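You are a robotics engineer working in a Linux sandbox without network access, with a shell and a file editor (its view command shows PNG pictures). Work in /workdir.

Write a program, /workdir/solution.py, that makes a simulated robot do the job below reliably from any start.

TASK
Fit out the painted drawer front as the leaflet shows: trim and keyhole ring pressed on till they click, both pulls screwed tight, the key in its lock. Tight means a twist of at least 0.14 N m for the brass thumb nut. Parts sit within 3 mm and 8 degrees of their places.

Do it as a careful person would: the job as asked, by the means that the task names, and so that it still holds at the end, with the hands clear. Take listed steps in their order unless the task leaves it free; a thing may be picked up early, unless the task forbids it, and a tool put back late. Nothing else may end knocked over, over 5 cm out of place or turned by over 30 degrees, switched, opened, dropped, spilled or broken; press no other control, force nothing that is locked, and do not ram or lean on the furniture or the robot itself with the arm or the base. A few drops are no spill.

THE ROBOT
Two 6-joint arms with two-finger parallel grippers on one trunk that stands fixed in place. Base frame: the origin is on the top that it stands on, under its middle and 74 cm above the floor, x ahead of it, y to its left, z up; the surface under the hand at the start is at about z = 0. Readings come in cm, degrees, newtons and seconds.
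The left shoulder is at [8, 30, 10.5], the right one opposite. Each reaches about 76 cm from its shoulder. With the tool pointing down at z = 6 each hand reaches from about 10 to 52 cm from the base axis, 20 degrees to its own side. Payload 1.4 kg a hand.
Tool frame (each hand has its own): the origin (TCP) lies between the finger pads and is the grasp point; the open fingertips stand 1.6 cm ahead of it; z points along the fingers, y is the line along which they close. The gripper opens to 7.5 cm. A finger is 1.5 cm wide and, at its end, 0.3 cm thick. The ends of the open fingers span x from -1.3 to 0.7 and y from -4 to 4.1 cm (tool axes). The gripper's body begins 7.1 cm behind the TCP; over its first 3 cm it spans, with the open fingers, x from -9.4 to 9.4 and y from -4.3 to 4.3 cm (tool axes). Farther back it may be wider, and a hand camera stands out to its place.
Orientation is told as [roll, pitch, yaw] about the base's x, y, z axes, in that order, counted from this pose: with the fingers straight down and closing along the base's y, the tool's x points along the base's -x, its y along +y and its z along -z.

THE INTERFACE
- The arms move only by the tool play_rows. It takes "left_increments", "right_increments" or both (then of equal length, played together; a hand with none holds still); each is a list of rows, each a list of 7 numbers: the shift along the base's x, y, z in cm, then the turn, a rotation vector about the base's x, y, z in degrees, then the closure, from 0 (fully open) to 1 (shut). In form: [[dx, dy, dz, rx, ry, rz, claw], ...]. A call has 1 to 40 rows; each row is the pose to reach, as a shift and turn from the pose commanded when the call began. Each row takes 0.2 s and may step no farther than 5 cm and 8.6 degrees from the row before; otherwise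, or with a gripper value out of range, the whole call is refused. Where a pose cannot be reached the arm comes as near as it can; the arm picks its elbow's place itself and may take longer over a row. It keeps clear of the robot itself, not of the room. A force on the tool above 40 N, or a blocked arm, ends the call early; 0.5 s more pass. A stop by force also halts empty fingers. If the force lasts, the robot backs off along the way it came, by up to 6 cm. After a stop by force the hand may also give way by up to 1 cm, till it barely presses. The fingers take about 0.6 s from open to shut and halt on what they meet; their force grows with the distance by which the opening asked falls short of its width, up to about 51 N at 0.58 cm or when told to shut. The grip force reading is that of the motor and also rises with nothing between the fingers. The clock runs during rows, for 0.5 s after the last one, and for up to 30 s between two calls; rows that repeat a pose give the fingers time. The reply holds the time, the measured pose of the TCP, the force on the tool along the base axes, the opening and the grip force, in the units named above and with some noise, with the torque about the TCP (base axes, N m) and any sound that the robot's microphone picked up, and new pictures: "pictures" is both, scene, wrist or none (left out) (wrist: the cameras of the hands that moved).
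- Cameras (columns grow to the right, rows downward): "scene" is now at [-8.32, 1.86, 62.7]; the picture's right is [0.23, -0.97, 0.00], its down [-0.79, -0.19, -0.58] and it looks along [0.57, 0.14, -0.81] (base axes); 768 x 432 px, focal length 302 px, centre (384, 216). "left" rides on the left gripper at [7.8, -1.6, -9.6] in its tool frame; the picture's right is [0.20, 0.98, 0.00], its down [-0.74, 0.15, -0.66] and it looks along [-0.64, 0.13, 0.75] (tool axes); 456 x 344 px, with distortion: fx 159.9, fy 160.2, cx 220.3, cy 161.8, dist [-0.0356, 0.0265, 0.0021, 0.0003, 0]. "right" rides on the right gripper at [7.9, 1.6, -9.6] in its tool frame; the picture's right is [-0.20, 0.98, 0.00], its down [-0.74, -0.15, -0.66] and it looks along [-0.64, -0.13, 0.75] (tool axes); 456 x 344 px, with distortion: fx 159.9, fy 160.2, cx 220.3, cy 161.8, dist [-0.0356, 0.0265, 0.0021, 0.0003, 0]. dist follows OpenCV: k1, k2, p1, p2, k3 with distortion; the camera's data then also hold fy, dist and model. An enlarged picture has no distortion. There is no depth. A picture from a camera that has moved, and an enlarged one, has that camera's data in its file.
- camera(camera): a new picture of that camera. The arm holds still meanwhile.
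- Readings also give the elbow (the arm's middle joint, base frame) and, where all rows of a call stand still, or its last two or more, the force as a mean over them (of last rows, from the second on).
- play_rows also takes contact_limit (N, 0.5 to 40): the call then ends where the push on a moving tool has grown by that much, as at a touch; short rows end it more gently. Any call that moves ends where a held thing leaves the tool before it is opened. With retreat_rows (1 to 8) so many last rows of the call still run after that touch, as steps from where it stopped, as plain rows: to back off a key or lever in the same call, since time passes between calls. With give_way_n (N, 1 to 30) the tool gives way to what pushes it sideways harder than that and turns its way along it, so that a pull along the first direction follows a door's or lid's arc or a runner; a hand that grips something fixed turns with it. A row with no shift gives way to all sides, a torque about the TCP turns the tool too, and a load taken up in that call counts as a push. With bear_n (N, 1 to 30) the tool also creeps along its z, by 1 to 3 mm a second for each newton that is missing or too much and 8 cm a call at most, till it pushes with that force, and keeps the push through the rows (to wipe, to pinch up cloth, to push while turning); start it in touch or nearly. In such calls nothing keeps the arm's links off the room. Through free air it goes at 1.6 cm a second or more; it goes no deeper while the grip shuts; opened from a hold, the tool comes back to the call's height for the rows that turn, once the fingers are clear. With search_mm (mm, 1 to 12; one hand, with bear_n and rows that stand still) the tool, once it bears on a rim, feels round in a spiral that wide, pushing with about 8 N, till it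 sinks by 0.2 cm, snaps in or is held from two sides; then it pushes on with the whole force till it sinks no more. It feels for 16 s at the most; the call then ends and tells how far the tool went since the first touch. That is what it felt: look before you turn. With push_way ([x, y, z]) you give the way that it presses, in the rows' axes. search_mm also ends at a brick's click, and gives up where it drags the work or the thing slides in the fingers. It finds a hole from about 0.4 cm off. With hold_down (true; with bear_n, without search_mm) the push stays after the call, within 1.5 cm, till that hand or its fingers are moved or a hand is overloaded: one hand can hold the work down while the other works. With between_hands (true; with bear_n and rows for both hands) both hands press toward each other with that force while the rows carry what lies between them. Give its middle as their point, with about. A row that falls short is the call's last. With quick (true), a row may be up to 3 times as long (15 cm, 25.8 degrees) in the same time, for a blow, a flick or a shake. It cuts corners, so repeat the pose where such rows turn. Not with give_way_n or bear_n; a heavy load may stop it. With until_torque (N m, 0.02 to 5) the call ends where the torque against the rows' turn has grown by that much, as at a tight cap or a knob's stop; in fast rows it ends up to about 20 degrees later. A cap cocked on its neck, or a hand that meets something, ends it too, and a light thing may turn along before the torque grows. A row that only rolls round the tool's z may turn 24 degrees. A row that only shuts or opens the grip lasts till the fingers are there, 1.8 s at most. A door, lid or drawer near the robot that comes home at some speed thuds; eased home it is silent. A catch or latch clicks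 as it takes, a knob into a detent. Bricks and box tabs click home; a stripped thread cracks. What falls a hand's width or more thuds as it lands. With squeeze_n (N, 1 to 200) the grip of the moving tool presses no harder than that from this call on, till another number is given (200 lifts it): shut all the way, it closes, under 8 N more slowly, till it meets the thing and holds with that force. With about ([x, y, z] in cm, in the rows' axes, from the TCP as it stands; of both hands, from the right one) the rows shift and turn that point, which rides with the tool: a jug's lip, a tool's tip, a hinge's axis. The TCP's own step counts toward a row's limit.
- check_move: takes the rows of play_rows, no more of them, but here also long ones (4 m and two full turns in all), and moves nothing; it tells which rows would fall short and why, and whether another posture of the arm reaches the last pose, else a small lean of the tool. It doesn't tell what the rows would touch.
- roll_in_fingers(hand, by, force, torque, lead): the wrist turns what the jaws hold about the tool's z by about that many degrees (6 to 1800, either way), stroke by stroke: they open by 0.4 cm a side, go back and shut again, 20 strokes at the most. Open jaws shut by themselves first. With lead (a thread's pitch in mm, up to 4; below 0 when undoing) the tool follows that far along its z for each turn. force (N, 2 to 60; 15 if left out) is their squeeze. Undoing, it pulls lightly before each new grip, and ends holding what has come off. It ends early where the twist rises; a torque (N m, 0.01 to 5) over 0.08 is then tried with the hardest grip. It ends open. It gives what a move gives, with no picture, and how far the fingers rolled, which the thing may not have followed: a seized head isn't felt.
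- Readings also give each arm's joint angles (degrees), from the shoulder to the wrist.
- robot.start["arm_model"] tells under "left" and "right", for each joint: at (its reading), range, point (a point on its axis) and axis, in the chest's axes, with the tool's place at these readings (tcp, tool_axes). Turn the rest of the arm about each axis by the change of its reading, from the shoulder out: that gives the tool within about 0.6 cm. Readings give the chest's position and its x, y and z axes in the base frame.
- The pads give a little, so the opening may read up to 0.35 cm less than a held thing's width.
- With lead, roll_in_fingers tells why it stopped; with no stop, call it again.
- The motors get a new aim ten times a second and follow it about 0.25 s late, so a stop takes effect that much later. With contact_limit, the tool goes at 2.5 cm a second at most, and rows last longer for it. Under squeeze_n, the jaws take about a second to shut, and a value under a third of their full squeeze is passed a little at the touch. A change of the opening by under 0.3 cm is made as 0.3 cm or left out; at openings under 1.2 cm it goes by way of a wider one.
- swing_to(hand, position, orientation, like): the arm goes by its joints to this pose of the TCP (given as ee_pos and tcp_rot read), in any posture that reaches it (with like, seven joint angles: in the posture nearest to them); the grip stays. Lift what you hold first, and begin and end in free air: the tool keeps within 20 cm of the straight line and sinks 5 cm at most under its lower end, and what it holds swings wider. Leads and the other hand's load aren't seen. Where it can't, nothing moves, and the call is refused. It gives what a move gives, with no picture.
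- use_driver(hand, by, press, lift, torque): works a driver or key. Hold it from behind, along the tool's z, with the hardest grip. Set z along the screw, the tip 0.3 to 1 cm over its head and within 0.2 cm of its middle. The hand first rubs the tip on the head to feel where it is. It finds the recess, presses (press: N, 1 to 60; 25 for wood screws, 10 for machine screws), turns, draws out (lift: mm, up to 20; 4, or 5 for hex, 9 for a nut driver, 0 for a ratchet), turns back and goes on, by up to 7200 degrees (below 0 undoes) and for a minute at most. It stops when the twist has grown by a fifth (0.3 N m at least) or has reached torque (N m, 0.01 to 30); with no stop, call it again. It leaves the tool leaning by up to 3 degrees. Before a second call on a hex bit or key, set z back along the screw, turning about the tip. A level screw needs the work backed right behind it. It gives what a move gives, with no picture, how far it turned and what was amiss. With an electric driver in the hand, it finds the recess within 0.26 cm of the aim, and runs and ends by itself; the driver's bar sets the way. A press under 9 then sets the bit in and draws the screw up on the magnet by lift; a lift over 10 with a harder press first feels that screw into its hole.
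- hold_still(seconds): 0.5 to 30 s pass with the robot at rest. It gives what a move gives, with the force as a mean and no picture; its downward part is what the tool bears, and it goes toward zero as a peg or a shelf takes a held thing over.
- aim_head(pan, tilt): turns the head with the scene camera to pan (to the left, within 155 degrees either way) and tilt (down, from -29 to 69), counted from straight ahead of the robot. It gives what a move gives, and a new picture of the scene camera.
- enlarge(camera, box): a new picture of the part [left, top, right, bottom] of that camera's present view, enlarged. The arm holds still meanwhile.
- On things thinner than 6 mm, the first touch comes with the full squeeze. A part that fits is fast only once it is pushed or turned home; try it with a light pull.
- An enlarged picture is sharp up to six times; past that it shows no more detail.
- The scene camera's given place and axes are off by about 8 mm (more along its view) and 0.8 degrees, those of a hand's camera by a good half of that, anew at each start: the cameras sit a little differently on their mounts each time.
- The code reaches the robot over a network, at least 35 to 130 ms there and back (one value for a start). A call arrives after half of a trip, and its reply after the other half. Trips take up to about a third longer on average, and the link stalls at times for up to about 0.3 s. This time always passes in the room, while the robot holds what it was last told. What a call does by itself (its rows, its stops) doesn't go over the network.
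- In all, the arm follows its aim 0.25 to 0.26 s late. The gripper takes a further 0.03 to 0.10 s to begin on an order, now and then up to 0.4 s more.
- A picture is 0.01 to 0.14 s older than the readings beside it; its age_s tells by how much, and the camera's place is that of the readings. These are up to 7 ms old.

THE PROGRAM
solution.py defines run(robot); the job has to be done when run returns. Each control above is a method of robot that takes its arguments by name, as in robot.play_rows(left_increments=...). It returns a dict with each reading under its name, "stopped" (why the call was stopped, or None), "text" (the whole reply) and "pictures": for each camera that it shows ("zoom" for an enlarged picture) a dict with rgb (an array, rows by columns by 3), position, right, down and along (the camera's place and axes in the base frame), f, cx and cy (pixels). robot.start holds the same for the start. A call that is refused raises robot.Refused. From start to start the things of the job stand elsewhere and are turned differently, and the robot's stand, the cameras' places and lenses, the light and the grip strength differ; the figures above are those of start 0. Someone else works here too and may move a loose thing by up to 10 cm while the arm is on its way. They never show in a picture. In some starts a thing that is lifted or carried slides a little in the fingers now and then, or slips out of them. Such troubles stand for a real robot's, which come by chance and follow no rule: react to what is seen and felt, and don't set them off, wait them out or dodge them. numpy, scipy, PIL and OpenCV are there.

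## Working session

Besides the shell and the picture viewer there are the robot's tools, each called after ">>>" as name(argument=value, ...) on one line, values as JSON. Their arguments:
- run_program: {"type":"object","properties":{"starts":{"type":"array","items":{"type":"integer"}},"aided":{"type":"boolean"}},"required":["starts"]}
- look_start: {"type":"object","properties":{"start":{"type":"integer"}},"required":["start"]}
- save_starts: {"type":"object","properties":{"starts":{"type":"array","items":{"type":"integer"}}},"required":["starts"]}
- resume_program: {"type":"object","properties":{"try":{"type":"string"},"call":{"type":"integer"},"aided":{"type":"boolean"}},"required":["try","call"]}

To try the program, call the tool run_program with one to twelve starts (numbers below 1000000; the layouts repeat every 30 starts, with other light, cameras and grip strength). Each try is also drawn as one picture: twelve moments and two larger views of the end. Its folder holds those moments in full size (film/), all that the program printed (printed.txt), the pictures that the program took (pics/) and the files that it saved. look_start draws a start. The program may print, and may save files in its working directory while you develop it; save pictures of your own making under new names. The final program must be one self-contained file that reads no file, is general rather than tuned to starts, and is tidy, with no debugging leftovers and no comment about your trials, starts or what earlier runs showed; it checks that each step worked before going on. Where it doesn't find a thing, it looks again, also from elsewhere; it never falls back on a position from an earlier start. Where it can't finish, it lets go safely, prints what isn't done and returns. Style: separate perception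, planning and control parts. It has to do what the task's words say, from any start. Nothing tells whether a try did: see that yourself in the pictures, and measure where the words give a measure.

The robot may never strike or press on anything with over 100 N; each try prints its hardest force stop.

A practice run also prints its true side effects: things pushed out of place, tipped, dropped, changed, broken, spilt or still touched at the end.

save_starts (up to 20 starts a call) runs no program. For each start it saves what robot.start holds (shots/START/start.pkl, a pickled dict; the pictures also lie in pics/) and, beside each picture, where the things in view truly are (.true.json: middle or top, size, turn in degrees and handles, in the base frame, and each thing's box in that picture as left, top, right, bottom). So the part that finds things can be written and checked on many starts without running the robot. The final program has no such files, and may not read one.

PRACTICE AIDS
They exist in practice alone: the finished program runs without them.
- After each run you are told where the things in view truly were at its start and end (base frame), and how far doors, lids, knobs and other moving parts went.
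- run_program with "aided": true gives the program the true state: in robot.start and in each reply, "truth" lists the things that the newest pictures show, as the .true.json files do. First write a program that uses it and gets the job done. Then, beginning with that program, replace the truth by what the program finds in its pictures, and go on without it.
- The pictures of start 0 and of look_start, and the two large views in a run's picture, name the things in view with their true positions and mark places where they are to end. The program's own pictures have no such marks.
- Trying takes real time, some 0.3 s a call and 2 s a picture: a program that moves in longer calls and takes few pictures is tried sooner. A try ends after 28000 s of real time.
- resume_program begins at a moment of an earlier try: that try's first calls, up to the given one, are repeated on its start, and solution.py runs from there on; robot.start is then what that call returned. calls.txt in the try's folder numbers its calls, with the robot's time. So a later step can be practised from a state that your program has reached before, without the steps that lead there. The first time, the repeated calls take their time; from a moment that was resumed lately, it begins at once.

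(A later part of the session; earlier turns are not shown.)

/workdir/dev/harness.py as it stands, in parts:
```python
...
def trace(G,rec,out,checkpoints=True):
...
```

```bash
cd /workdir && cat > dev/kt.sh <<'EOF'
#!/bin/bash
# kt.sh run_start pattern n: short trace
grep -E "DROP|SETBACK|UNFINISHED|DRAGGED|TAKE OVER|PRESS AGAIN|HEARD|plan |measure|set_gap 0.00|press |^ +($2) " /workdir/runs/${1/_/_start}/trace.txt | awk '/DROP/{f=1} f' | awk '{if($1 ~ /^[0-9]+$/){$2="";$3=""};print}' | sed -E 's/\[ +/[/g; s/ +\]/]/g; s/([^0-9])0\.([0-9])/\1.\2/g; s/loc\[[^]]*\]//; s/ d \[.*//; s/ F\[.*gap/ gap/; s/ s\[.*//; s/ (left|right) hand\).*//; s/ [0-9.]+s$//; s/  +/ /g' | cut -c1-${4:-150} | head -${3:-30}
EOF
chmod +x dev/kt.sh; for s in 30 34 35 36; do echo "--- $s"; dev/kt.sh 027_$s key 26; done
```

```text
--- 30
21 DROP l key [20.42 -38.55 .6]
23 SETBACK the held thing left the tool
 key [17.53 11.98 -.72] y-180 t93 q.41 
89 plan key [17.53 11.98 -.64] y-180 t93 q.41 left cost .2 take [17.41 16.57 1.73] y45 l0 -> STOP [16.5 15.84 -.64] y-180 t93 [16.37 20.44 1.73] y45 l
92 measure m.96 -> key [18.02 11.8 -.85] y-180 t87 q.47
 key [18.02 11.8 -.85] y-180 t87 q.47 
 key [18.85 11.69 -.84] y-177 t85 q.64 
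96 plan key [18.85 11.69 -.84] y-177 t85 q.64 left cost 32.4 take [18.11 16.95 .72] y84 l36 -> seat [.4 0. -1.2] y0 t0 [.4 1.15 4.22] y-90 l52
99 measure m.94 -> key [18.68 11.79 -.2] y180 t103 q.62
 key [18.68 11.79 -.2] y180 t103 q.62 
99 SETBACK the key can't be taken where it lies
 key [-10.87 12.69 -1.17] y-174 t90 q.46 
139 plan key [-10.87 12.69 -1.1] y-174 t90 q.46 left cost .2 take [-11.57 17.25 1.51] y15 l0 -> STOP [-17.23 6.33 -1.1] y-174 t90 [-17.93 10.88 1.51] 
142 measure m.82 -> key [-11.09 11.17 -1.61] y180 t77 q.68
 key [-11.09 11.17 -1.61] y180 t77 q.68 
144 plan key [-11.09 11.17 -1.61] y180 t77 q.68 left cost .1 take [-11.3 15.63 2.04] y-0 l0 -> STOP [-11.09 7.17 -1.61] y180 t77 [-11.3 11.63 2.04] y-
147 measure m.79 -> key [-10.99 8.41 -1.8] y-180 t70 q.74
 key [-10.99 8.41 -1.8] y-180 t70 q.74 
149 plan key [-10.99 8.41 -1.8] y-180 t70 q.74 left cost .1 take [-12. 12.68 2.36] y-15 l0 -> STOP [-13.82 5.58 -1.8] y-180 t70 [-14.83 9.85 2.36] y-1
152 measure m.76 -> key [-11.17 8.21 -1.48] y180 t80 q.59
 key [-11.17 8.21 -1.48] y180 t80 q.59 
154 plan key [-11.17 8.21 -1.48] y180 t80 q.59 left cost .0 take [-11.86 12.72 1.98] y-90 l0 -> STOP [-12.21 4.35 -1.48] y180 t80 [-12.89 8.86 1.98] y
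165 press 12 clicked False [.14 .07 -4.2] gap.0 g39.3
168 DRAGGED [-12.02 11.8 1.33] y-90 l0
181 plan key [20.3 -38.5 -2.] y0 t0 q1.00 right cost 3.3 take [20.3 -38.55 2.95] y90 l0 -> seat [.4 0. -1.2] y0 t0 [.4 -.05 3.75] y90 l0
184 measure m.91 -> key [20.3 -38.49 -2.] y-4 t1 q.42
--- 34
94 DROP a key [.7 .09 2.23]
96 SETBACK the held thing left the tool
 key [3.14 33. .02] y-36 t86 q.34 
111 SETBACK the key can't be taken where it lies
 key [8.8 -56.78 -1.91] y-62 t98 q.33 
124 plan key [8.8 -56.78 -1.57] y-62 t98 q.33 right cost .0 take [4.5 -58.35 .37] y-15 l0 -> STOP [9.84 -52.91 -1.57] y-62 t98 [5.53 -54.48 .37] y-15 
127 measure m.96 -> key [8.46 -57.51 -1.94] y-73 t89 q.13
131 SETBACK the key isn't where it was seen
 key [17.83 10.48 -1.24] y-180 t88 q.31 
174 plan key [17.83 10.48 -1.02] y-180 t88 q.31 left cost .0 take [17.49 15.08 1.68] y15 l0 -> STOP [16.79 14.35 -1.02] y-180 t88 [16.45 18.94 1.68] y
177 measure m.97 -> key [18.02 10.14 -1.24] y-180 t82 q.45
 key [18.02 10.14 -1.24] y-180 t82 q.45 
 key [18.51 9.78 -1.25] y180 t83 q.71 
181 plan key [18.51 9.78 -1.25] y180 t83 q.71 left cost 37.6 aside -.48 take [18.18 14.8 .38] y74 l41 -> seat [.4 0. -1.2] y0 t0 [.4 .86 4.] y-90 l52
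184 measure m.97 -> key [18.63 10. -1.2] y-180 t84 q.47
 key [18.63 10. -1.2] y-180 t84 q.47 
 key [18.84 9.64 -.8] y-177 t94 q.61 
188 plan key [18.84 9.64 -.8] y-177 t94 q.61 left cost 74.4 aside -.48 take [18.89 15.14 .04] y82 l43 -> seat [.4 0. -1.2] y0 t0 [.4 1.15 4.22] y-90 l
191 measure m.96 -> key [18.75 8.68 -.33] y180 t105 q.58
 key [18.75 8.68 -.33] y180 t105 q.58 
191 SETBACK the key can't be taken where it lies
254 plan key [20.3 -38.5 -2.] y0 t0 q1.00 right cost 21.0 take [20.3 -38.75 2.85] y90 l38 -> seat [.4 0. -1.2] y0 t0 [.4 -.25 3.65] y90 l38
257 measure m.81 -> key [20.32 -38.51 -2.] y31 t2 q.29
261 SETBACK the key isn't where it was seen
365 plan key [20.3 -38.5 -2.] y0 t0 q1.00 right cost 24.0 take [20.3 -38.75 2.85] y90 l38 -> seat [.4 0. -1.2] y0 t0 [.4 -.25 3.65] y90 l38
368 measure m.79 -> key [20.33 -38.5 -2.] y31 t2 q.29
--- 35
74 DROP l key [20.45 -38.57 .95]
76 SETBACK the held thing left the tool
 key [29.79 -41.74 -2.97] y21 t96 q.35 
110 plan key [29.79 -41.74 -2.97] y21 t96 q.35 right cost 105.4 aside .48 take [25.63 -38.42 -1.84] y-40 l29 -> STOP [-.1 14. .35] y180 t90 [-5.29 14.
113 measure m.94 -> key [29.4 -41.62 -3.24] y57 t90 q.09
117 SETBACK the key isn't where it was seen
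 key [30.26 -41.48 -2.33] y83 t97 q.50 
137 SETBACK the key can't be taken where it lies
203 plan key [20.3 -38.5 -2.] y0 t0 q1.00 right cost 9.2 aside .48 take [19.82 -38.5 2.95] y90 l8 -> seat [.4 0. -1.2] y0 t0 [.4 -0. 3.75] y90 l8
206 measure m.94 -> key [20.43 -38.48 -2.] y-1 t4 q.63
206 plan key [20.43 -38.48 -2.] y-1 t4 q.63 right cost 5.4 take [20.11 -38.61 2.94] y89 l7 -> seat [.4 0. -1.2] y0 t0 [.4 -0. 3.75] y90 l8
209 measure m.92 -> key [20.34 -38.48 -2.] y0 t3 q.69
212 set_gap .00 [20.09 -38.5 2.85] y90 l7 gap.44 g54.3
216 DROP t key [21.08 -32.73 2.16]
218 SETBACK the held thing left the tool
 key [22.71 -37.95 -1.37] y64 t86 q.44 
240 plan key [22.71 -37.95 -1.37] y64 t86 q.44 right cost .8 take [18.63 -35.3 1.24] y-30 l10 -> STOP [16.34 -31.59 -1.37] y64 t86 [12.27 -28.94 1.24]
243 measure m.88 -> key [22.97 -37.47 -1.28] y71 t90 q.25
247 SETBACK the key isn't where it was seen
337 plan key [20.3 -38.5 -2.] y0 t0 q1.00 right cost 9.3 aside .48 take [19.82 -38.5 2.95] y90 l8 -> seat [.4 0. -1.2] y0 t0 [.4 -0. 3.75] y90 l8
340 measure m.93 -> key [20.31 -38.41 -2.] y85 t6 q.31
 key [20.31 -38.41 -2.] y85 t6 q.31 
 key [20.4 -38.42 -2.] y91 t8 q.50 
344 SETBACK the key isn't where it was seen
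 key [22.73 -34.84 -1.51] y111 t82 q.38 
384 plan key [22.73 -34.84 -1.51] y111 t82 q.38 right cost 105.5 aside .48 take [17.39 -35.53 .62] y-17 l44 -> STOP [-.1 14. .35] y180 t90 [-5.73 14. 
--- 36
129 DROP t key [17.5 -23.78 3.34]
131 SETBACK the held thing left the tool
 key [16.23 -21.37 -.15] y159 t97 q.35 
153 plan key [16.23 -21.37 -.1] y159 t97 q.35 right cost 72.3 aside -.48 take [15.89 -26.32 .68] y-102 l33 -> STOP [.9 -18. .35] y180 t90 [-3.92 -18. 
156 measure m.93 -> key [15.47 -21.1 1.06] y137 t126 q.24
160 SETBACK the key isn't where it was seen
 key [16.84 -24.03 -1.69] y2 t69 q.34 
169 plan key [16.84 -24.03 -1.69] y2 t69 q.34 left cost 32.1 take [17.28 -19.04 .7] y-78 l41 -> seat [.4 0. -1.2] y180 t0 [.4 .48 4.33] y90 l30
172 measure m.90 -> key [17.56 -23.69 -1.61] y-1 t80 q.61
 key [17.56 -23.69 -1.61] y-1 t80 q.61 
172 plan key [17.56 -23.69 -1.61] y-1 t80 q.61 left cost 28.3 aside -.48 take [17.13 -18.52 .05] y-91 l35 -> seat [.4 0. -1.2] y180 t0 [.4 .71 4.18] y
175 measure m.85 -> key [17.5 -23.68 -1.79] y-2 t78 q.74
178 set_gap .00 [17.17 -18.58 -.23] y-92 l33 gap.43 g59.2
185 DROP a key [.4 -.01 2.29]
187 SETBACK the held thing left the tool
198 plan key [17.5 -23.68 -1.76] y-2 t78 q1.00 left cost 29.9 aside -.48 take [17.16 -18.56 .05] y-92 l33 -> seat [.4 0. -1.2] y180 t0 [.4 .71 4.18] y
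201 measure m.90 -> key [17.8 -25.15 -1.87] y-0 t77 q.59
 key [17.8 -25.15 -1.87] y-0 t77 q.59 
201 plan key [17.8 -25.15 -1.85] y-0 t77 q.59 left cost 26.7 take [17.79 -20.08 .06] y-91 l32 -> seat [.4 0. -1.2] y180 t0 [.4 .71 4.18] y90 l45
204 measure m.94 -> key [17.73 -25.25 -1.79] y-1 t78 q.63
 key [17.73 -25.25 -1.79] y-1 t78 q.63 
204 plan key [17.73 -25.25 -1.74] y-1 t78 q.63 left cost 27.1 take [17.77 -20.13 .05] y-91 l33 -> seat [.4 0. -1.2] y180 t0 [.4 .71 4.18] y90 l45
207 measure m.86 -> key [17.67 -25.19 -1.79] y-1 t78 q.67
209 set_gap .00 [17.67 -20.11 .01] y-92 l33 gap.43 g58.8
410 SETBACK the key doesn't go on
420 UNFINISHED the trial ends here
```

```bash
cd /workdir; ls; wc -l src/*.py; ls runs | tail -30
```

```text
dev
pics
runs
shots
solution.py
src
src_020
src_021
src_023
src_025
src_026
src_027
start0
    15 src/p00_head.py
   100 src/p10_geometry.py
    98 src/p20_shapes.py
   163 src/p25_kit.py
   115 src/p27_parts.py
   127 src/p28_bench.py
   318 src/p30_vision.py
   270 src/p35_finding.py
    90 src/p50_kinematics.py
    79 src/p55_errors.py
   328 src/p60_planning.py
   105 src/p65_link.py
   225 src/p70_arm.py
   439 src/p80_hand.py
   189 src/p90_job.py
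  2661 total
025_start12
025_start15
025_start16
025_start17
025_start18
025_start2
025_start5
025_start6
026_start1
026_start10
026_start12
026_start13
026_start14
026_start19
026_start3
026_start4
026_start7
026_start8
026_start9
027_start30
027_start31
027_start32
027_start33
027_start34
027_start35
027_start36
027_start37
027_start38
027_start39
027_start40
```

```bash
cd /workdir; cat src/p00*.py src/p10*.py src/p20*.py src/p25*.py
```

```text
"""Fits out a painted drawer front with two arms, in the order of its leaflet.

Lengths are in cm, angles in degrees, forces in newtons. A pose is a 4 x 4 matrix.
"""
import contextlib
import functools
import itertools
import re
from dataclasses import dataclass

import cv2
import numpy as np
from scipy.optimize import linear_sum_assignment
from scipy.spatial.transform import Rotation


# ======================================================================================
# Geometry
# ======================================================================================

X_AXIS, Y_AXIS, Z_AXIS = np.eye(3)
UPWARD = np.r_[Z_AXIS, 0, 0, 0]
FINGERS_DOWN = np.diag([-1.0, 1.0, -1.0])


def unit(vector):
    vector = np.asarray(vector, float)
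    return vector / max(np.linalg.norm(vector), 1e-12)


def rotation(vector):
    """The rotation matrix of a rotation vector."""
    return cv2.Rodrigues(np.radians(np.asarray(vector, float)))[0]


def rotation_vector(matrix):
    return np.degrees(Rotation.from_matrix(matrix).as_rotvec())


def make_pose(axes=np.eye(3), position=(0, 0, 0)):
    pose = np.eye(4)
    pose[:3, :3], pose[:3, 3] = axes, position
    return pose


def flat_pose(x, y, z, yaw=0.0):
    return make_pose(rotation(yaw * Z_AXIS), (x, y, z))


def inverse(pose):
    return make_pose(pose[:3, :3].T, -pose[:3, :3].T @ pose[:3, 3])


def apply(pose, points):
    return np.asarray(points, float) @ pose[:3, :3].T + pose[:3, 3]


def carry_points(poses, points):
    """The points, given in the frame of each of the poses."""
    return points @ np.swapaxes(poses[..., :3, :3], -1, -2) + poses[..., None, :3, 3]


def nudged(pose, step):
    """The pose shifted by step[:3] and turned about its own origin by step[3:] (outer axes)."""
    return make_pose(rotation(step[3:]) @ pose[:3, :3], pose[:3, 3] + step[:3])


def shifted(pose, shift):
    return make_pose(position=shift) @ pose


def raised(pose, height):
    return shifted(pose, height * Z_AXIS)


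def turned_about(pose, centre, turn):
    """The pose, turned about the upright line through the centre."""
    return flat_pose(*centre, turn) @ shifted(pose, -centre)


def turns_of(pose, count):
    """The pose, turned about its own z in so many equal steps."""
    return np.array([pose @ flat_pose(0, 0, 0, 360 * index / count) for index in range(count)])


def nearest_turn(pose, count, other):
    """Of so many equal turns of the pose about its own z, the one that is most like the other pose."""
    return max(turns_of(pose, count), key=lambda turned: turned[:3, 0] @ other[:3, 0])


def step_between(start, end):
    """The step for which nudged(start, step) is end."""
    return np.r_[end[:3, 3] - start[:3, 3], rotation_vector(end[:3, :3] @ start[:3, :3].T)]


def yaw_of(pose):
    return np.degrees(np.arctan2(pose[1, 0], pose[0, 0]))


def tilt_of(pose):
    return np.degrees(np.arccos(np.clip(pose[2, 2], -1, 1)))


def turn_onto(source, target):
    """The smallest rotation that takes one direction into another."""
    axis = np.cross(source, target)
    return rotation(unit(axis) * np.degrees(np.arctan2(np.linalg.norm(axis), source @ target)))


def carried_to(lever):
    """The matrix that turns a body's small step at one point into its step at a point a lever away."""
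    matrix = np.eye(6)
    matrix[:3, 3:] = np.radians(np.cross(np.eye(3), lever)).T
    return matrix


# ======================================================================================
# Models: shapes made of flat faces and convex solids
# ======================================================================================

@dataclass
class Piece:
    """A flat polygon (with a normal) or a convex solid (without one) of a single material."""
    points: np.ndarray
    material: str
    normal: np.ndarray = None
    level: float = 0.0
    weight: float = 1.0


def circle(radius, centre=(0, 0), count=40):
    angle = np.linspace(0, 2 * np.pi, count, endpoint=False)
    return np.c_[np.cos(angle), np.sin(angle)] * radius + centre


def rectangle(half_x, half_y, centre=(0, 0)):
    return np.array([[1, 1], [-1, 1], [-1, -1], [1, -1]]) * [half_x, half_y] + centre


def at_height(outline, z):
    return np.c_[outline, np.full(len(outline), z)]


def face(outline, z, material, up=1, weight=1.0):
    return [Piece(at_height(outline, z), material, up * Z_AXIS, z, weight)]


def lathe(profile, material, centre=(0, 0), count=40, weight=1.0):
    """The convex solid of revolution through the (radius, z) pairs of the profile."""
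    points = np.vstack([at_height(circle(r, centre, count), z) for r, z in profile])
    return [Piece(points, material, None, points[:, 2].mean(), weight)]


def bead(radius, z, half_height, material, centre=(0, 0)):
    angles = np.radians([-50, -25, 0, 25, 50, 75])
    return lathe(zip(radius * np.cos(angles), z + half_height * np.sin(angles)), material, centre, 16)


def prism(outline, low, high, top, side, bottom=None, weight=1.0):
    outline = np.asarray(outline, float)
    if cv2.contourArea(outline.astype(np.float32), True) < 0:
        outline = outline[::-1]
    pieces = face(outline, low, bottom or top, -1, weight)
    for a, b in zip(outline, np.roll(outline, -1, axis=0)):
        corners = np.array([[*a, low], [*b, low], [*b, high], [*a, high]])
        pieces.append(Piece(corners, side, unit([b[1] - a[1], a[0] - b[0], 0]), (low + high) / 2, weight))
    return pieces + face(outline, high, top, 1, weight)


def tube(path, material, count=16):
    """Cones along a path of (x, y, z, radius) nodes."""
    pieces = []
    for a, b in zip(np.array(path[:-1]), np.array(path[1:])):
        axes = turn_onto(Z_AXIS, unit(b[:3] - a[:3]))
        points = np.vstack([at_height(circle(node[3], count=count), 0) @ axes.T + node[:3] for node in (a, b)])
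        pieces.append(Piece(points, material, None, points[:, 2].mean()))
    return pieces


def moved(pieces, pose, weight=1.0):
    return [Piece(apply(pose, p.points), p.material, None if p.normal is None else pose[:3, :3] @ p.normal,
                  p.level + pose[2, 3], p.weight * weight) for p in pieces]


class Shape:
    """A list of pieces, stacked along the shape's z axis."""

    def __init__(self, pieces):
        self.pieces = pieces
        self.points = np.vstack([p.points for p in pieces])
        self.ends = np.cumsum([0] + [len(p.points) for p in pieces])
        self.middles = np.array([p.points.mean(axis=0) for p in pieces])
        self.normals = np.array([np.zeros(3) if p.normal is None else p.normal for p in pieces])
        self.levels = np.array([p.level for p in pieces])
        self.radius = np.linalg.norm(self.points[:, :2], axis=1).max()
        self.low, self.high = self.points.min(axis=0), self.points.max(axis=0)
        self.corners = np.array(list(itertools.product(*zip(self.low, self.high))))

    def skin(self):
        """Points all over the shape, at most one to a cell of a fine grid."""
        sides = [np.linspace(a, b, int(np.linalg.norm(b - a) / 0.3) + 2) for piece in self.pieces if piece.normal is not None
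                 for a, b in zip(piece.points, np.roll(piece.points, -1, axis=0))]
        points = np.vstack([self.points, *sides])
        points = points[np.argsort(-np.linalg.norm(points - (self.low + self.high) / 2, axis=1))]
        return points[np.unique(np.floor(points / 0.45), axis=0, return_index=True)[1]]

    def painting_order(self, eye):
        """The pieces that face the eye, the hindmost first."""
        offset = eye - self.middles
        facing = (offset * self.normals).sum(axis=1) >= 0
        depth = np.abs(eye[2] - self.levels) + 1e-6 * np.linalg.norm(offset, axis=1) * ~self.normals[:, 2].astype(bool)
        return [i for i in np.argsort(-np.round(depth, 7), kind="stable") if facing[i]]


# ======================================================================================
# Models: the kit, its parts and the gripper
# The kit frame has its origin on the middle of the board's top, x away from the robot, y to its left.
# ======================================================================================

SHEET_LEVEL, TABLE_LEVEL = -2.0, -3.4
SHEET_OUTLINE, BOARD_OUTLINE = rectangle(16.44, 41.93, (5.78, 0)), rectangle(8.95, 23.94)
SIGNS = (1, -1)
LONG_SEAT_X, SHORT_SEAT_Y, LONG_PEG, SHORT_PEG = 7.1, 22.1, 15.0, 3.0
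STUD_X, STUD_YS, STUD_HEIGHT = 1.6, (10.3, 16.7), 1.75
BARREL, BARREL_HEIGHT, LOCK_DEPTH = (0.4, 0.0), 0.8, 2.0
PEG_HEIGHT, BEAD_PITCH = 0.69, 0.99
LEAF_SEAT = (0.555, 4.42)
LEAF_PEGS = ((1.3, 4.7), (-1.1, 3.8))
LEAF_OUTLINE = np.c_[
    [3.59, 2.12, 1.89, 0.81, 0.30, -0.59, -1.20, -1.90, -2.41, -3.19,
     -3.49, -2.27, -1.32, -0.80, 0.18, 0.81, 1.49, 2.11, 2.50, 3.00],
    [1.72, 1.54, 2.11, 1.65, 2.12, 1.45, 1.71, 0.85, 0.92, -0.14,
     -1.35, -2.04, -1.65, -2.12, -1.46, -1.72, -0.86, -0.91, 0.04, 0.25]]
PLATE_QUARTER = np.array([(1.4, 0.6), (1.7, 1.42), (1.2, 2.2), (1.68, 3.12), (1.19, 4.0), (1.29, 4.71), (0.58, 5.42)])
PLATE_THICKNESS, EYE_THICKNESS, EYE_SPACING = 0.5, 0.6, 3.2
KEY_BOW, KEY_HOLDER = 4.6, (20.3, -38.5)
LEAFLET_LEAN = 33


def peg(centre):
    return (lathe([(0.3, 0), (0.3, PEG_HEIGHT - 0.11)], "peg", centre, 20)
            + lathe([(0.3, PEG_HEIGHT - 0.11), (0.2, PEG_HEIGHT)], "peg_top", centre, 20))


def board_pieces():
    pieces = prism(BOARD_OUTLINE, SHEET_LEVEL, 0, "paint", "paint_side", weight=0)[:-1]
    pieces += face(BOARD_OUTLINE, 0, "paint", weight=0.3)
    pegs = []
    for s in SIGNS:
        pieces += face(rectangle(0.63, 19.73, (s * LONG_SEAT_X, 0)), 0, "bare")
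        pieces += face(rectangle(4.73, 0.63, (0, s * SHORT_SEAT_Y)), 0, "bare")
        pieces += face((0.87 * LEAF_OUTLINE + [0.5, 4.445]) * [1, s], 0, "bare")
        pegs += [(x, s * y) for x, y in LEAF_PEGS]
        for t in SIGNS:
            pieces += face(circle(1.405, (s * LONG_SEAT_X, t * SHORT_SEAT_Y)), 0, "bare")
            pegs += [(s * LONG_SEAT_X, t * SHORT_SEAT_Y), (s * LONG_SEAT_X, t * LONG_PEG),
                     (s * SHORT_PEG, t * SHORT_SEAT_Y)]
        for y in STUD_YS:
            pieces += lathe([(0.3, 0), (0.3, STUD_HEIGHT - 0.23), (0.2, STUD_HEIGHT)], "steel", (STUD_X, s * y), 20)
    pieces += [piece for centre in pegs for piece in peg(centre)]
    pieces += lathe([(0.584, 0), (0.584, BARREL_HEIGHT)], "barrel", BARREL)
    pieces += face(circle(0.584, BARREL), BARREL_HEIGHT, "bright_steel") + face(circle(0.29, BARREL), BARREL_HEIGHT, "hole")
    return pieces


def block(half_x, half_y, centre, height, weight=0.0):
    return prism(rectangle(half_x, half_y, centre), SHEET_LEVEL, SHEET_LEVEL + height, "block", "block_side", weight=weight)


def sheet_pieces():
    """The plywood sheet with the jig round the board and the rests of the pulls and the key."""
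    pieces = prism(SHEET_OUTLINE, TABLE_LEVEL, SHEET_LEVEL, "sheet", "ply_edge", weight=0)[:-1]
    pieces += face(SHEET_OUTLINE, SHEET_LEVEL, "sheet", weight=0.5)
    for s in SIGNS:
        pieces += block(0.8, 4.29, (1.1, s * 33.5), 0.45, 0.3)
        for t in SIGNS:
            pieces += block(0.65, 2.0, (s * 9.75, t * 22.05), 1.2) + block(2.68, 0.65, (s * 7.73, t * 24.7), 1.2)
            pieces += block(2.08, 0.29, (-7.2, s * 34.5 + t * 2.2), 0.8)
    return pieces + block(1.4, 1.4, KEY_HOLDER, 2.0, 0.5)


def moulding_pieces(length):
    pieces = prism(rectangle(0.785, length / 2 - 0.02), 0, 1.03, "walnut", "walnut_side")
    for y in np.linspace(-1, 1, length) * (length / 2 - 0.595):
        pieces += bead(0.437, 1.14, 0.22, "gold", (0, y))
    return pieces


def disc(radius, height, side, end):
    return face(circle(radius), 0, end, -1) + lathe([(radius, 0), (radius, height)], side) + face(circle(radius), height, end)


def washer(radius, bore, height, side, end):
    return disc(radius, height, side, end) + face(circle(bore), height, "bore") + face(circle(bore), 0, "bore", -1)


def rosette_pieces():
    pieces = disc(1.69, 1.07, "walnut_side", "walnut") + bead(0.48, 1.24, 0.24, "orange")
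    return pieces + [piece for centre in circle(0.983, count=8) for piece in bead(0.368, 1.24, 0.18, "gold", centre)]


def leaf_pieces(side):
    return prism(LEAF_OUTLINE * [1, side], 0, 1.11, "teal", "teal_side")


def plate_pieces():
    half = np.vstack([[(1.89, 0)], PLATE_QUARTER, [(0, 6)], PLATE_QUARTER[::-1] * [-1, 1]])
    pieces = prism(np.vstack([half, -half]), 0, 0.47, "brass_face", "brass")
    for s in SIGNS:
        hole = circle(0.355, (0, s * EYE_SPACING))
        pieces += face(hole, 0.47, "bore") + face(hole, 0, "bore", -1)
    boss = lathe([(0.9, 0.47), (0.9, 1.15), (0.5, 1.4)], "brass_face")[0]
    return pieces + [Piece(boss.points * [1, 1.6, 1], boss.material, None, boss.level, 0)]


def bail_pieces():
    arm = np.array([(-0.7, 3.2, 0.3, 0.27), (-1.57, 3.29, 0.3, 0.28), (-2.71, 3.61, 0.3, 0.37), (-3.8, 3.1, 0.3, 0.465),
                    (-4.16, 1.95, 0.3, 0.385), (-4.3, 1.16, 0.3, 0.385)])
    knuckle = lathe([(0.46, -1.17), (0.77, -0.68), (0.77, 0.68), (0.46, 1.17)], "brass")
    pieces = moved(knuckle, make_pose(rotation(90 * X_AXIS), (-4.3, 0, 0.3)))
    for s in SIGNS:
        eye = washer(0.85, 0.36, EYE_THICKNESS, "brass", "brass_face")
        pieces += tube(arm * [1, s, 1, 1], "brass") + moved(eye, flat_pose(0, s * EYE_SPACING, 0))
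    return pieces


def nut_pieces():
    return (lathe([(1.135, 0.12), (1.135, 1.025)], "brass")
            + lathe([(0.795, 1.6), (0.605, 2.085)], "bore") + lathe([(0.605, 2.085), (0.12, 2.4)], "brass_face"))


def key_pieces():
    bow = moved(washer(1.2, 0.55, 0.5, "key_rim", "key_face"), make_pose(rotation(90 * Y_AXIS), (-0.25, 0, KEY_BOW)))
    return lathe([(0.12, 0), (0.23, 0.15), (0.23, KEY_BOW - 1.19)], "key") + bow


def leaflet_points(shares, widths):
    """Points of the leaning leaflet, from its foot (share 0) up to its head (share 1)."""
    return np.multiply.outer(shares, 31 * rotation(LEAFLET_LEAN * Y_AXIS)[:, 2]) + np.multiply.outer(widths, 21.2 * Y_AXIS)


def leaflet_pieces():
    """The leaflet, a little enlarged, as a flight of narrow strips."""
    return [Piece(leaflet_points(share + np.array([-1, -1, 1, 1]) / 60, np.array([-1, 1, 1, -1]) * 1.03), "paper",
                  rotation(LEAFLET_LEAN * Y_AXIS) @ -X_AXIS, -8, 0) for share in np.linspace(0, 1, 41)]


KIT = Shape(sheet_pieces() + board_pieces())

OPEN_GAP, FINGERTIP = 7.5, 1.45
FINGER_TIP = [(0.62, 0, 1.38), (0.57, 0.294, 1.38), (-0.51, 0, 1.385), (-0.51, 0.294, 1.385)]
FINGER_WAIST = [(-0.03, 0, -1.33), (0.61, 0.769, -1.34), (-1.77, 0, -0.04), (-1.77, 0.615, -0.04)]
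FINGER_ROOT = [(-0.73, 0.271, -4.94), (0.665, 2.458, -5.41), (-5.39, 0.271, -3.92), (-5.39, 1.966, -3.92)]


def box_points(low, high):
    return np.array(list(itertools.product(*zip(low, high))), float)


def finger_pieces(gap):
    return [Piece((np.array(points) + [0, gap / 2, 0]) * [1, s, 1], "finger")
            for s in SIGNS for points in (FINGER_TIP + FINGER_WAIST, FINGER_WAIST + FINGER_ROOT)]


def limbs_shape(limbs):
    """Rods round limbs, given as (start, end, radius), that only hide things."""
    rods = [piece for start, end, radius in limbs for piece in tube([(*start, radius), (*end, radius)], "finger")]
    return Shape(moved(rods, np.eye(4), 0))


def gripper_shape(gap):
    """The fingers, whose edges count, and the carriages and housing, which only hide things."""
    reach = gap / 2 + 2.7
    boxes = [((-6.2, -reach, -7.5), (0.7, reach, -5.6)), ((-8, -5.2, -13), (0, 5.2, -7))]
    return Shape(finger_pieces(gap) + [Piece(box_points(*box), "finger", None, -8, 0) for box in boxes])
```

```bash
cd /workdir; cat src/p27*.py src/p28*.py
```

```text
@dataclass(eq=False)
class Kind:
    """A kind of part. Its frame has its origin under it and z up, as it sits on the board."""
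    name: str
    shape: Shape
    fixing: str            # "click", "lay", "screw" or "insert"
    seats: list            # its places on the board
    holes: list            # where it goes over its pegs, studs or barrel
    entry: float           # the height above its seat at which it first meets them
    symmetry: int          # how many turns about z leave it looking the same
    pinches: list          # (middle of the pads, the tool's turns about z, width, cost); turn 0 closes along y
    floor: float = 0.25    # fingertips that come from above stay over this
    play: float = 1.4      # the fingers come opened this much wider than it is
    release: float = 0.8   # and leave it opened this much wider
    drop: float = 0.0      # it is let go this high above its seat
    rests: tuple = (0,)    # the tilts about y at which it may be found
    rolls: tuple = (0,)    # and its turns about z when it lies so tilted
    stops: tuple = (0,)    # the tilts at which it may be put down for a new grasp
    rights: float = 0.0    # let go at this tilt, it still falls back on its base
    sight: float = 0.0     # the camera sees its lower end from this many degrees off its axis
    bites: tuple = ((0, 0), (-0.36, 5))    # (how much farther the fingers may reach than the pinch says, cost)

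    @property
    def spins(self):
        """The turns about z that stand in for further pinches of a round part."""
        return self.symmetry if self.symmetry > 2 else 1

    def hole_offsets(self, pose, seat):
        """How far the holes of a part in this pose are from their places on the seat."""
        holes = at_height(self.holes, 0)
        return apply(pose, holes) - apply(nearest_turn(seat, self.symmetry, pose), holes)

    def is_on(self, pose, seat):
        """Whether a part in this pose has gone onto the pegs, studs or barrel of the seat."""
        offsets = self.hole_offsets(pose, seat)
        highest = {"lay": 0.35, "screw": self.entry + 0.2}.get(self.fixing, self.entry - 0.2)
        aside, turn = np.linalg.norm(offsets[:, :2], axis=1).max(), step_between(pose, nearest_turn(seat, self.symmetry, pose))[5]
        placed = aside < 0.6 and abs(turn) < 7 if self.fixing == "insert" else aside < 0.35
        return placed and tilt_of(pose) < 10 and offsets[:, 2].max() < highest


LEAST_QUALITY, SURE_QUALITY = 0.3, 0.72


@dataclass(eq=False)
class Part:
    kind: Kind
    pose: np.ndarray
    quality: float = 0.5   # how well a picture has shown it to lie so
    evidence: float = 1.0  # how much of that picture it explains
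    seat: np.ndarray = None

    def is_sure(self):
        """A tilted part looks much alike at other tilts, so it takes a better match to be sure of it."""
        return self.quality > (SURE_QUALITY if tilt_of(self.pose) < 15 else 0.9)

    def has_fallen_over(self):
        return self.kind in MOULDINGS and tilt_of(self.pose) > 50

    def outline(self):
        return apply(self.pose, self.kind.shape.skin)

    def middle(self):
        return apply(self.pose, (self.kind.shape.low + self.kind.shape.high) / 2)


def across(width, z, places=(0,), pegs=np.inf):
    """Pinches across a long part, the dearer the farther they are from its middle."""
    return [((0, y, z), (90, -90), width, 0.4 * abs(y) + 6 * (y / pegs) ** 2) for y in places]


def mirrored(y):
    return [(0, s * y) for s in SIGNS]


PULL_Y = sum(STUD_YS) / 2
NUT_SEAT_Z = PLATE_THICKNESS + EYE_THICKNESS
LONG_MOULDING = Kind(
    "long moulding", Shape(moulding_pieces(40)), "click", [flat_pose(s * LONG_SEAT_X, 0, 0) for s in SIGNS],
    mirrored(LONG_PEG), PEG_HEIGHT, 2, across(1.56, 0.65, (0, 2, -2, 4, -4, 7, -7), LONG_PEG), rests=(0, 90, 165))
SHORT_MOULDING = Kind(
    "short moulding", Shape(moulding_pieces(10)), "click", [flat_pose(0, s * SHORT_SEAT_Y, 0, 90) for s in SIGNS],
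    mirrored(SHORT_PEG), PEG_HEIGHT, 2, across(1.56, 0.65, (0, 1.5, -1.5, 3, -3), SHORT_PEG), rests=(0, 90, 165))
MOULDINGS = [LONG_MOULDING, SHORT_MOULDING]
ROSETTE = Kind(
    "rosette", Shape(rosette_pieces()), "click",
    [flat_pose(s * LONG_SEAT_X, t * SHORT_SEAT_Y, 0) for s in SIGNS for t in SIGNS],
    [(0, 0)], PEG_HEIGHT, 8, [((0, 0, 0.65), (0, 15, 30), 3.38, 0)], rests=(0, 37, 90, 180), stops=(0, 90, 180), rights=45)
LEAVES = [Kind(
    name, Shape(leaf_pieces(s)), "click", [flat_pose(LEAF_SEAT[0], s * LEAF_SEAT[1], 0)],
    (np.array(LEAF_PEGS) - LEAF_SEAT) * [1, s], PEG_HEIGHT, 1, [((0, 0, 0.65), (s * 22, s * 22 + 180), 3.7, 0)])
    for name, s in (("left leaf", 1), ("right leaf", -1))]
RING = Kind(
    "keyhole ring", Shape(washer(1.3, 0.62, 0.9, "brass", "brass_face")), "click", [flat_pose(*BARREL, 0)],
    [(0, 0)], BARREL_HEIGHT, 24, [((0, 0, 0.6), (0,), 2.58, 0)], floor=0.2,
    rests=(0, 45, 90), stops=(0, 90), rights=45)
PLATE = Kind(
    "back plate", Shape(plate_pieces()), "lay", [flat_pose(STUD_X, s * PULL_Y, 0) for s in SIGNS],
    mirrored(EYE_SPACING), STUD_HEIGHT, 2, across(3.8, 0.2), floor=-0.3, play=0.9, drop=0.55)
BAIL = Kind(
    "bail", Shape(bail_pieces()), "lay", [flat_pose(STUD_X, s * PULL_Y, PLATE_THICKNESS) for s in SIGNS],
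    mirrored(EYE_SPACING), STUD_HEIGHT - PLATE_THICKNESS, 1, [((-4.3, 0, 0.3), (90, -90), 1.54, 0)], floor=-0.15, drop=0.15)
NUT = Kind(
    "thumb nut", Shape(nut_pieces()), "screw", [flat_pose(STUD_X, s * y, NUT_SEAT_Z) for s in SIGNS for y in STUD_YS],
    [(0, 0)], STUD_HEIGHT - NUT_SEAT_Z, 24, [((0, 0, 0.6), (0,), 2.2, 0)], floor=0.2, drop=0.55,
    rests=(0, 90, 120), stops=(0, 90, 120), rights=30)
KEY = Kind(
    "key", Shape(key_pieces()), "insert", [flat_pose(*BARREL, BARREL_HEIGHT - LOCK_DEPTH)], [(0, 0)], LOCK_DEPTH, 2,
    across(0.45, KEY_BOW) + [((x, 0, KEY_BOW), (0, 180), 2.4, 8) for x in (0.3, -0.3)],
    release=2.4, rests=(90,), rolls=(0, 30, -30, 60, -60), stops=(90,), sight=26, bites=((0.7, 0), (0, 5), (-0.36, 8)))
KEY_IN_HOLDER, BESIDE_HOLDER = flat_pose(*KEY_HOLDER, SHEET_LEVEL), np.array([-3.8, 10.5, 0.1])
KEY_SOCKETS = [KEY_IN_HOLDER, *KEY.seats]
LEAFLET_ORDER = [*MOULDINGS, ROSETTE, *LEAVES, RING, PLATE, BAIL, NUT, KEY]


class Relief:
    """The heights of things that stand on the table, on a grid."""
    CELL, CORNER, CELLS = 0.15, np.array([-36.0, -66.0]), (560, 880)

    def __init__(self, pieces=()):
        self.heights = np.full(self.CELLS, TABLE_LEVEL, np.float32)
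        for piece in sorted(pieces, key=lambda piece: piece.points[:, 2].max()):
            cells = (((piece.points[:, :2] - self.CORNER) / self.CELL - 0.5)[:, ::-1] * 16).astype(np.int32)
            outline = cv2.convexHull(cells) if piece.normal is None else cells
            cv2.fillPoly(self.heights, [outline], float(piece.points[:, 2].max()), shift=4)
        self.widened = {}

    @classmethod
    def places(cls):
        """The middle of each cell, on the table."""
        grid = (np.stack(np.indices(cls.CELLS, np.float32), axis=-1) + 0.5) * cls.CELL + cls.CORNER
        return np.dstack([grid, np.full(cls.CELLS, TABLE_LEVEL)])

    @classmethod
    def brush(cls, radius):
        size = 2 * int(round(radius / cls.CELL)) + 1
        return cv2.getStructuringElement(cv2.MORPH_ELLIPSE, (size, size))

    def height(self, points, margin=0.0):
        """The greatest height within the margin round each point; with a margin below zero, the least."""
        if margin not in self.widened:
            self.widened[margin] = (cv2.dilate if margin > 0 else cv2.erode)(self.heights, self.brush(abs(margin)))
        rows, columns = (np.clip(((points[..., axis] - self.CORNER[axis]) / self.CELL).astype(int), 0, self.CELLS[axis] - 1)
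                         for axis in range(2))
        return self.widened[margin][rows, columns]

    def clearance(self, points, margin=0.0):
        """How far the lowest point of each set of points stays above things."""
        return (points[..., 2] - self.height(points, margin)).min(axis=-1)

    def unsunk(self, shape, pose):
        """The pose, raised where it has been measured a little too low."""
        depth = -self.clearance(apply(pose, shape.skin), -0.3)
        return raised(pose, depth * (0 < depth < 0.45))

    def landings(self, shape, pose, way):
        """The poses, along the way through the given one, in which the shape comes to lie on something."""
        way = way / -way[2]
        poses = np.array([shifted(pose, way * depth) for depth in np.arange(-6, 6, 0.2)])
        rooms = self.clearance(carry_points(poses, shape.skin), -0.15)
        touches = np.flatnonzero((rooms[:-1] > 0) & (rooms[1:] <= 0))
        return [shifted(poses[index], way * min(rooms[index], 0.2)) for index in touches]

    def flat_spots(self, radius):
        """Places on and in front of the sheet where a disc of that radius would lie flat."""
        spots = np.array(list(itertools.product(np.arange(-18, 20), np.arange(-40, 41))))
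        disc = np.vstack([circle(r, count=int(10 * r) + 1) for r in np.arange(radius, 0, -0.6)])
        heights = self.height(spots[:, None] + disc, 0.45)
        return np.c_[spots, heights[:, 0]][np.ptp(heights, axis=1) < 0.05]


class Bench:
    """What is known to be on the table."""

    def __init__(self):
        self.parts, self.refuted, self.made = [], [], {}
        self.leaflet, self.clutter = [], Relief()
        self.expect_key()

    def expect_key(self):
        """The key is hard to make out from afar, so it is looked for in its holder."""
        if not any(part.kind is KEY for part in self.parts):
            self.parts.append(Part(KEY, KEY_IN_HOLDER, 1.0))

    def loose(self, kind=None):
        return [part for part in self.parts if part.seat is None and kind in (None, part.kind)]

    def free_seats(self, kind):
        return [seat for seat in kind.seats if not any(part.seat is seat for part in self.parts)]

    def seats_under(self, part):
        return [seat for seat in self.free_seats(part.kind) if part.kind.is_on(part.pose, seat)]

    def knows_all(self, quality=0.0):
        """Whether as many loose parts have been seen, and that well, as the board has free seats for."""
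        return sum(part.quality > quality for part in self.loose()) == sum(len(self.free_seats(kind)) for kind in LEAFLET_ORDER)

    def forget(self, part):
        self.parts = [other for other in self.parts if other is not part]

    def refute(self, part):
        """Forgets a part that hasn't been where or as it was seen, and distrusts its place."""
        self.forget(part)
        self.refuted.append(part.middle())

    def doubts(self, part):
        return sum(np.linalg.norm(place - part.middle()) < 2 for place in self.refuted)

    def revise(self, things, outdated):
        """Takes in newly seen things, each a list of the parts that it may be, the likeliest first.

        Each thing becomes one part at most, and of each kind no more are kept than the board has seats for.
        """
        things = things + [[part] for part in self.loose() if part not in outdated]
        options = []
        for index, thing in enumerate(things):
            options += [(part.quality * (part.evidence / thing[0].evidence) ** 2 * 0.8 ** self.doubts(part), index, part)
                        for part in thing]
        chosen = {}
        for merit, index, part in sorted(options, key=lambda option: -option[0]):
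            room = len(self.free_seats(part.kind)) - sum(other.kind is part.kind for other in chosen.values())
            if index not in chosen and room > 0 and merit > LEAST_QUALITY:
                chosen[index] = part
        self.parts = [part for part in self.parts if part.seat is not None] + list(chosen.values())

    def remembered(self, make, parts):
        key = (make, len(self.leaflet), *((part.kind.name, part.pose.tobytes(), part.seat is None) for part in parts))
        if key not in self.made:
            pieces = KIT.pieces + self.leaflet
            for part in parts:
                pieces += moved(part.kind.shape.pieces, part.pose, 0 if part.seat is None else 0.3)
            self.made = dict([*self.made.items()][-3:] + [(key, make(pieces))])
        return self.made[key]

    def scenery(self, without=()):
        """The kit and the parts as one shape, in which the edges of loose parts don't count."""
        return self.remembered(Shape, [part for part in self.parts if part not in without])

    def relief(self, without=()):
        return self.remembered(Relief, [part for part in self.parts if part not in without])
```

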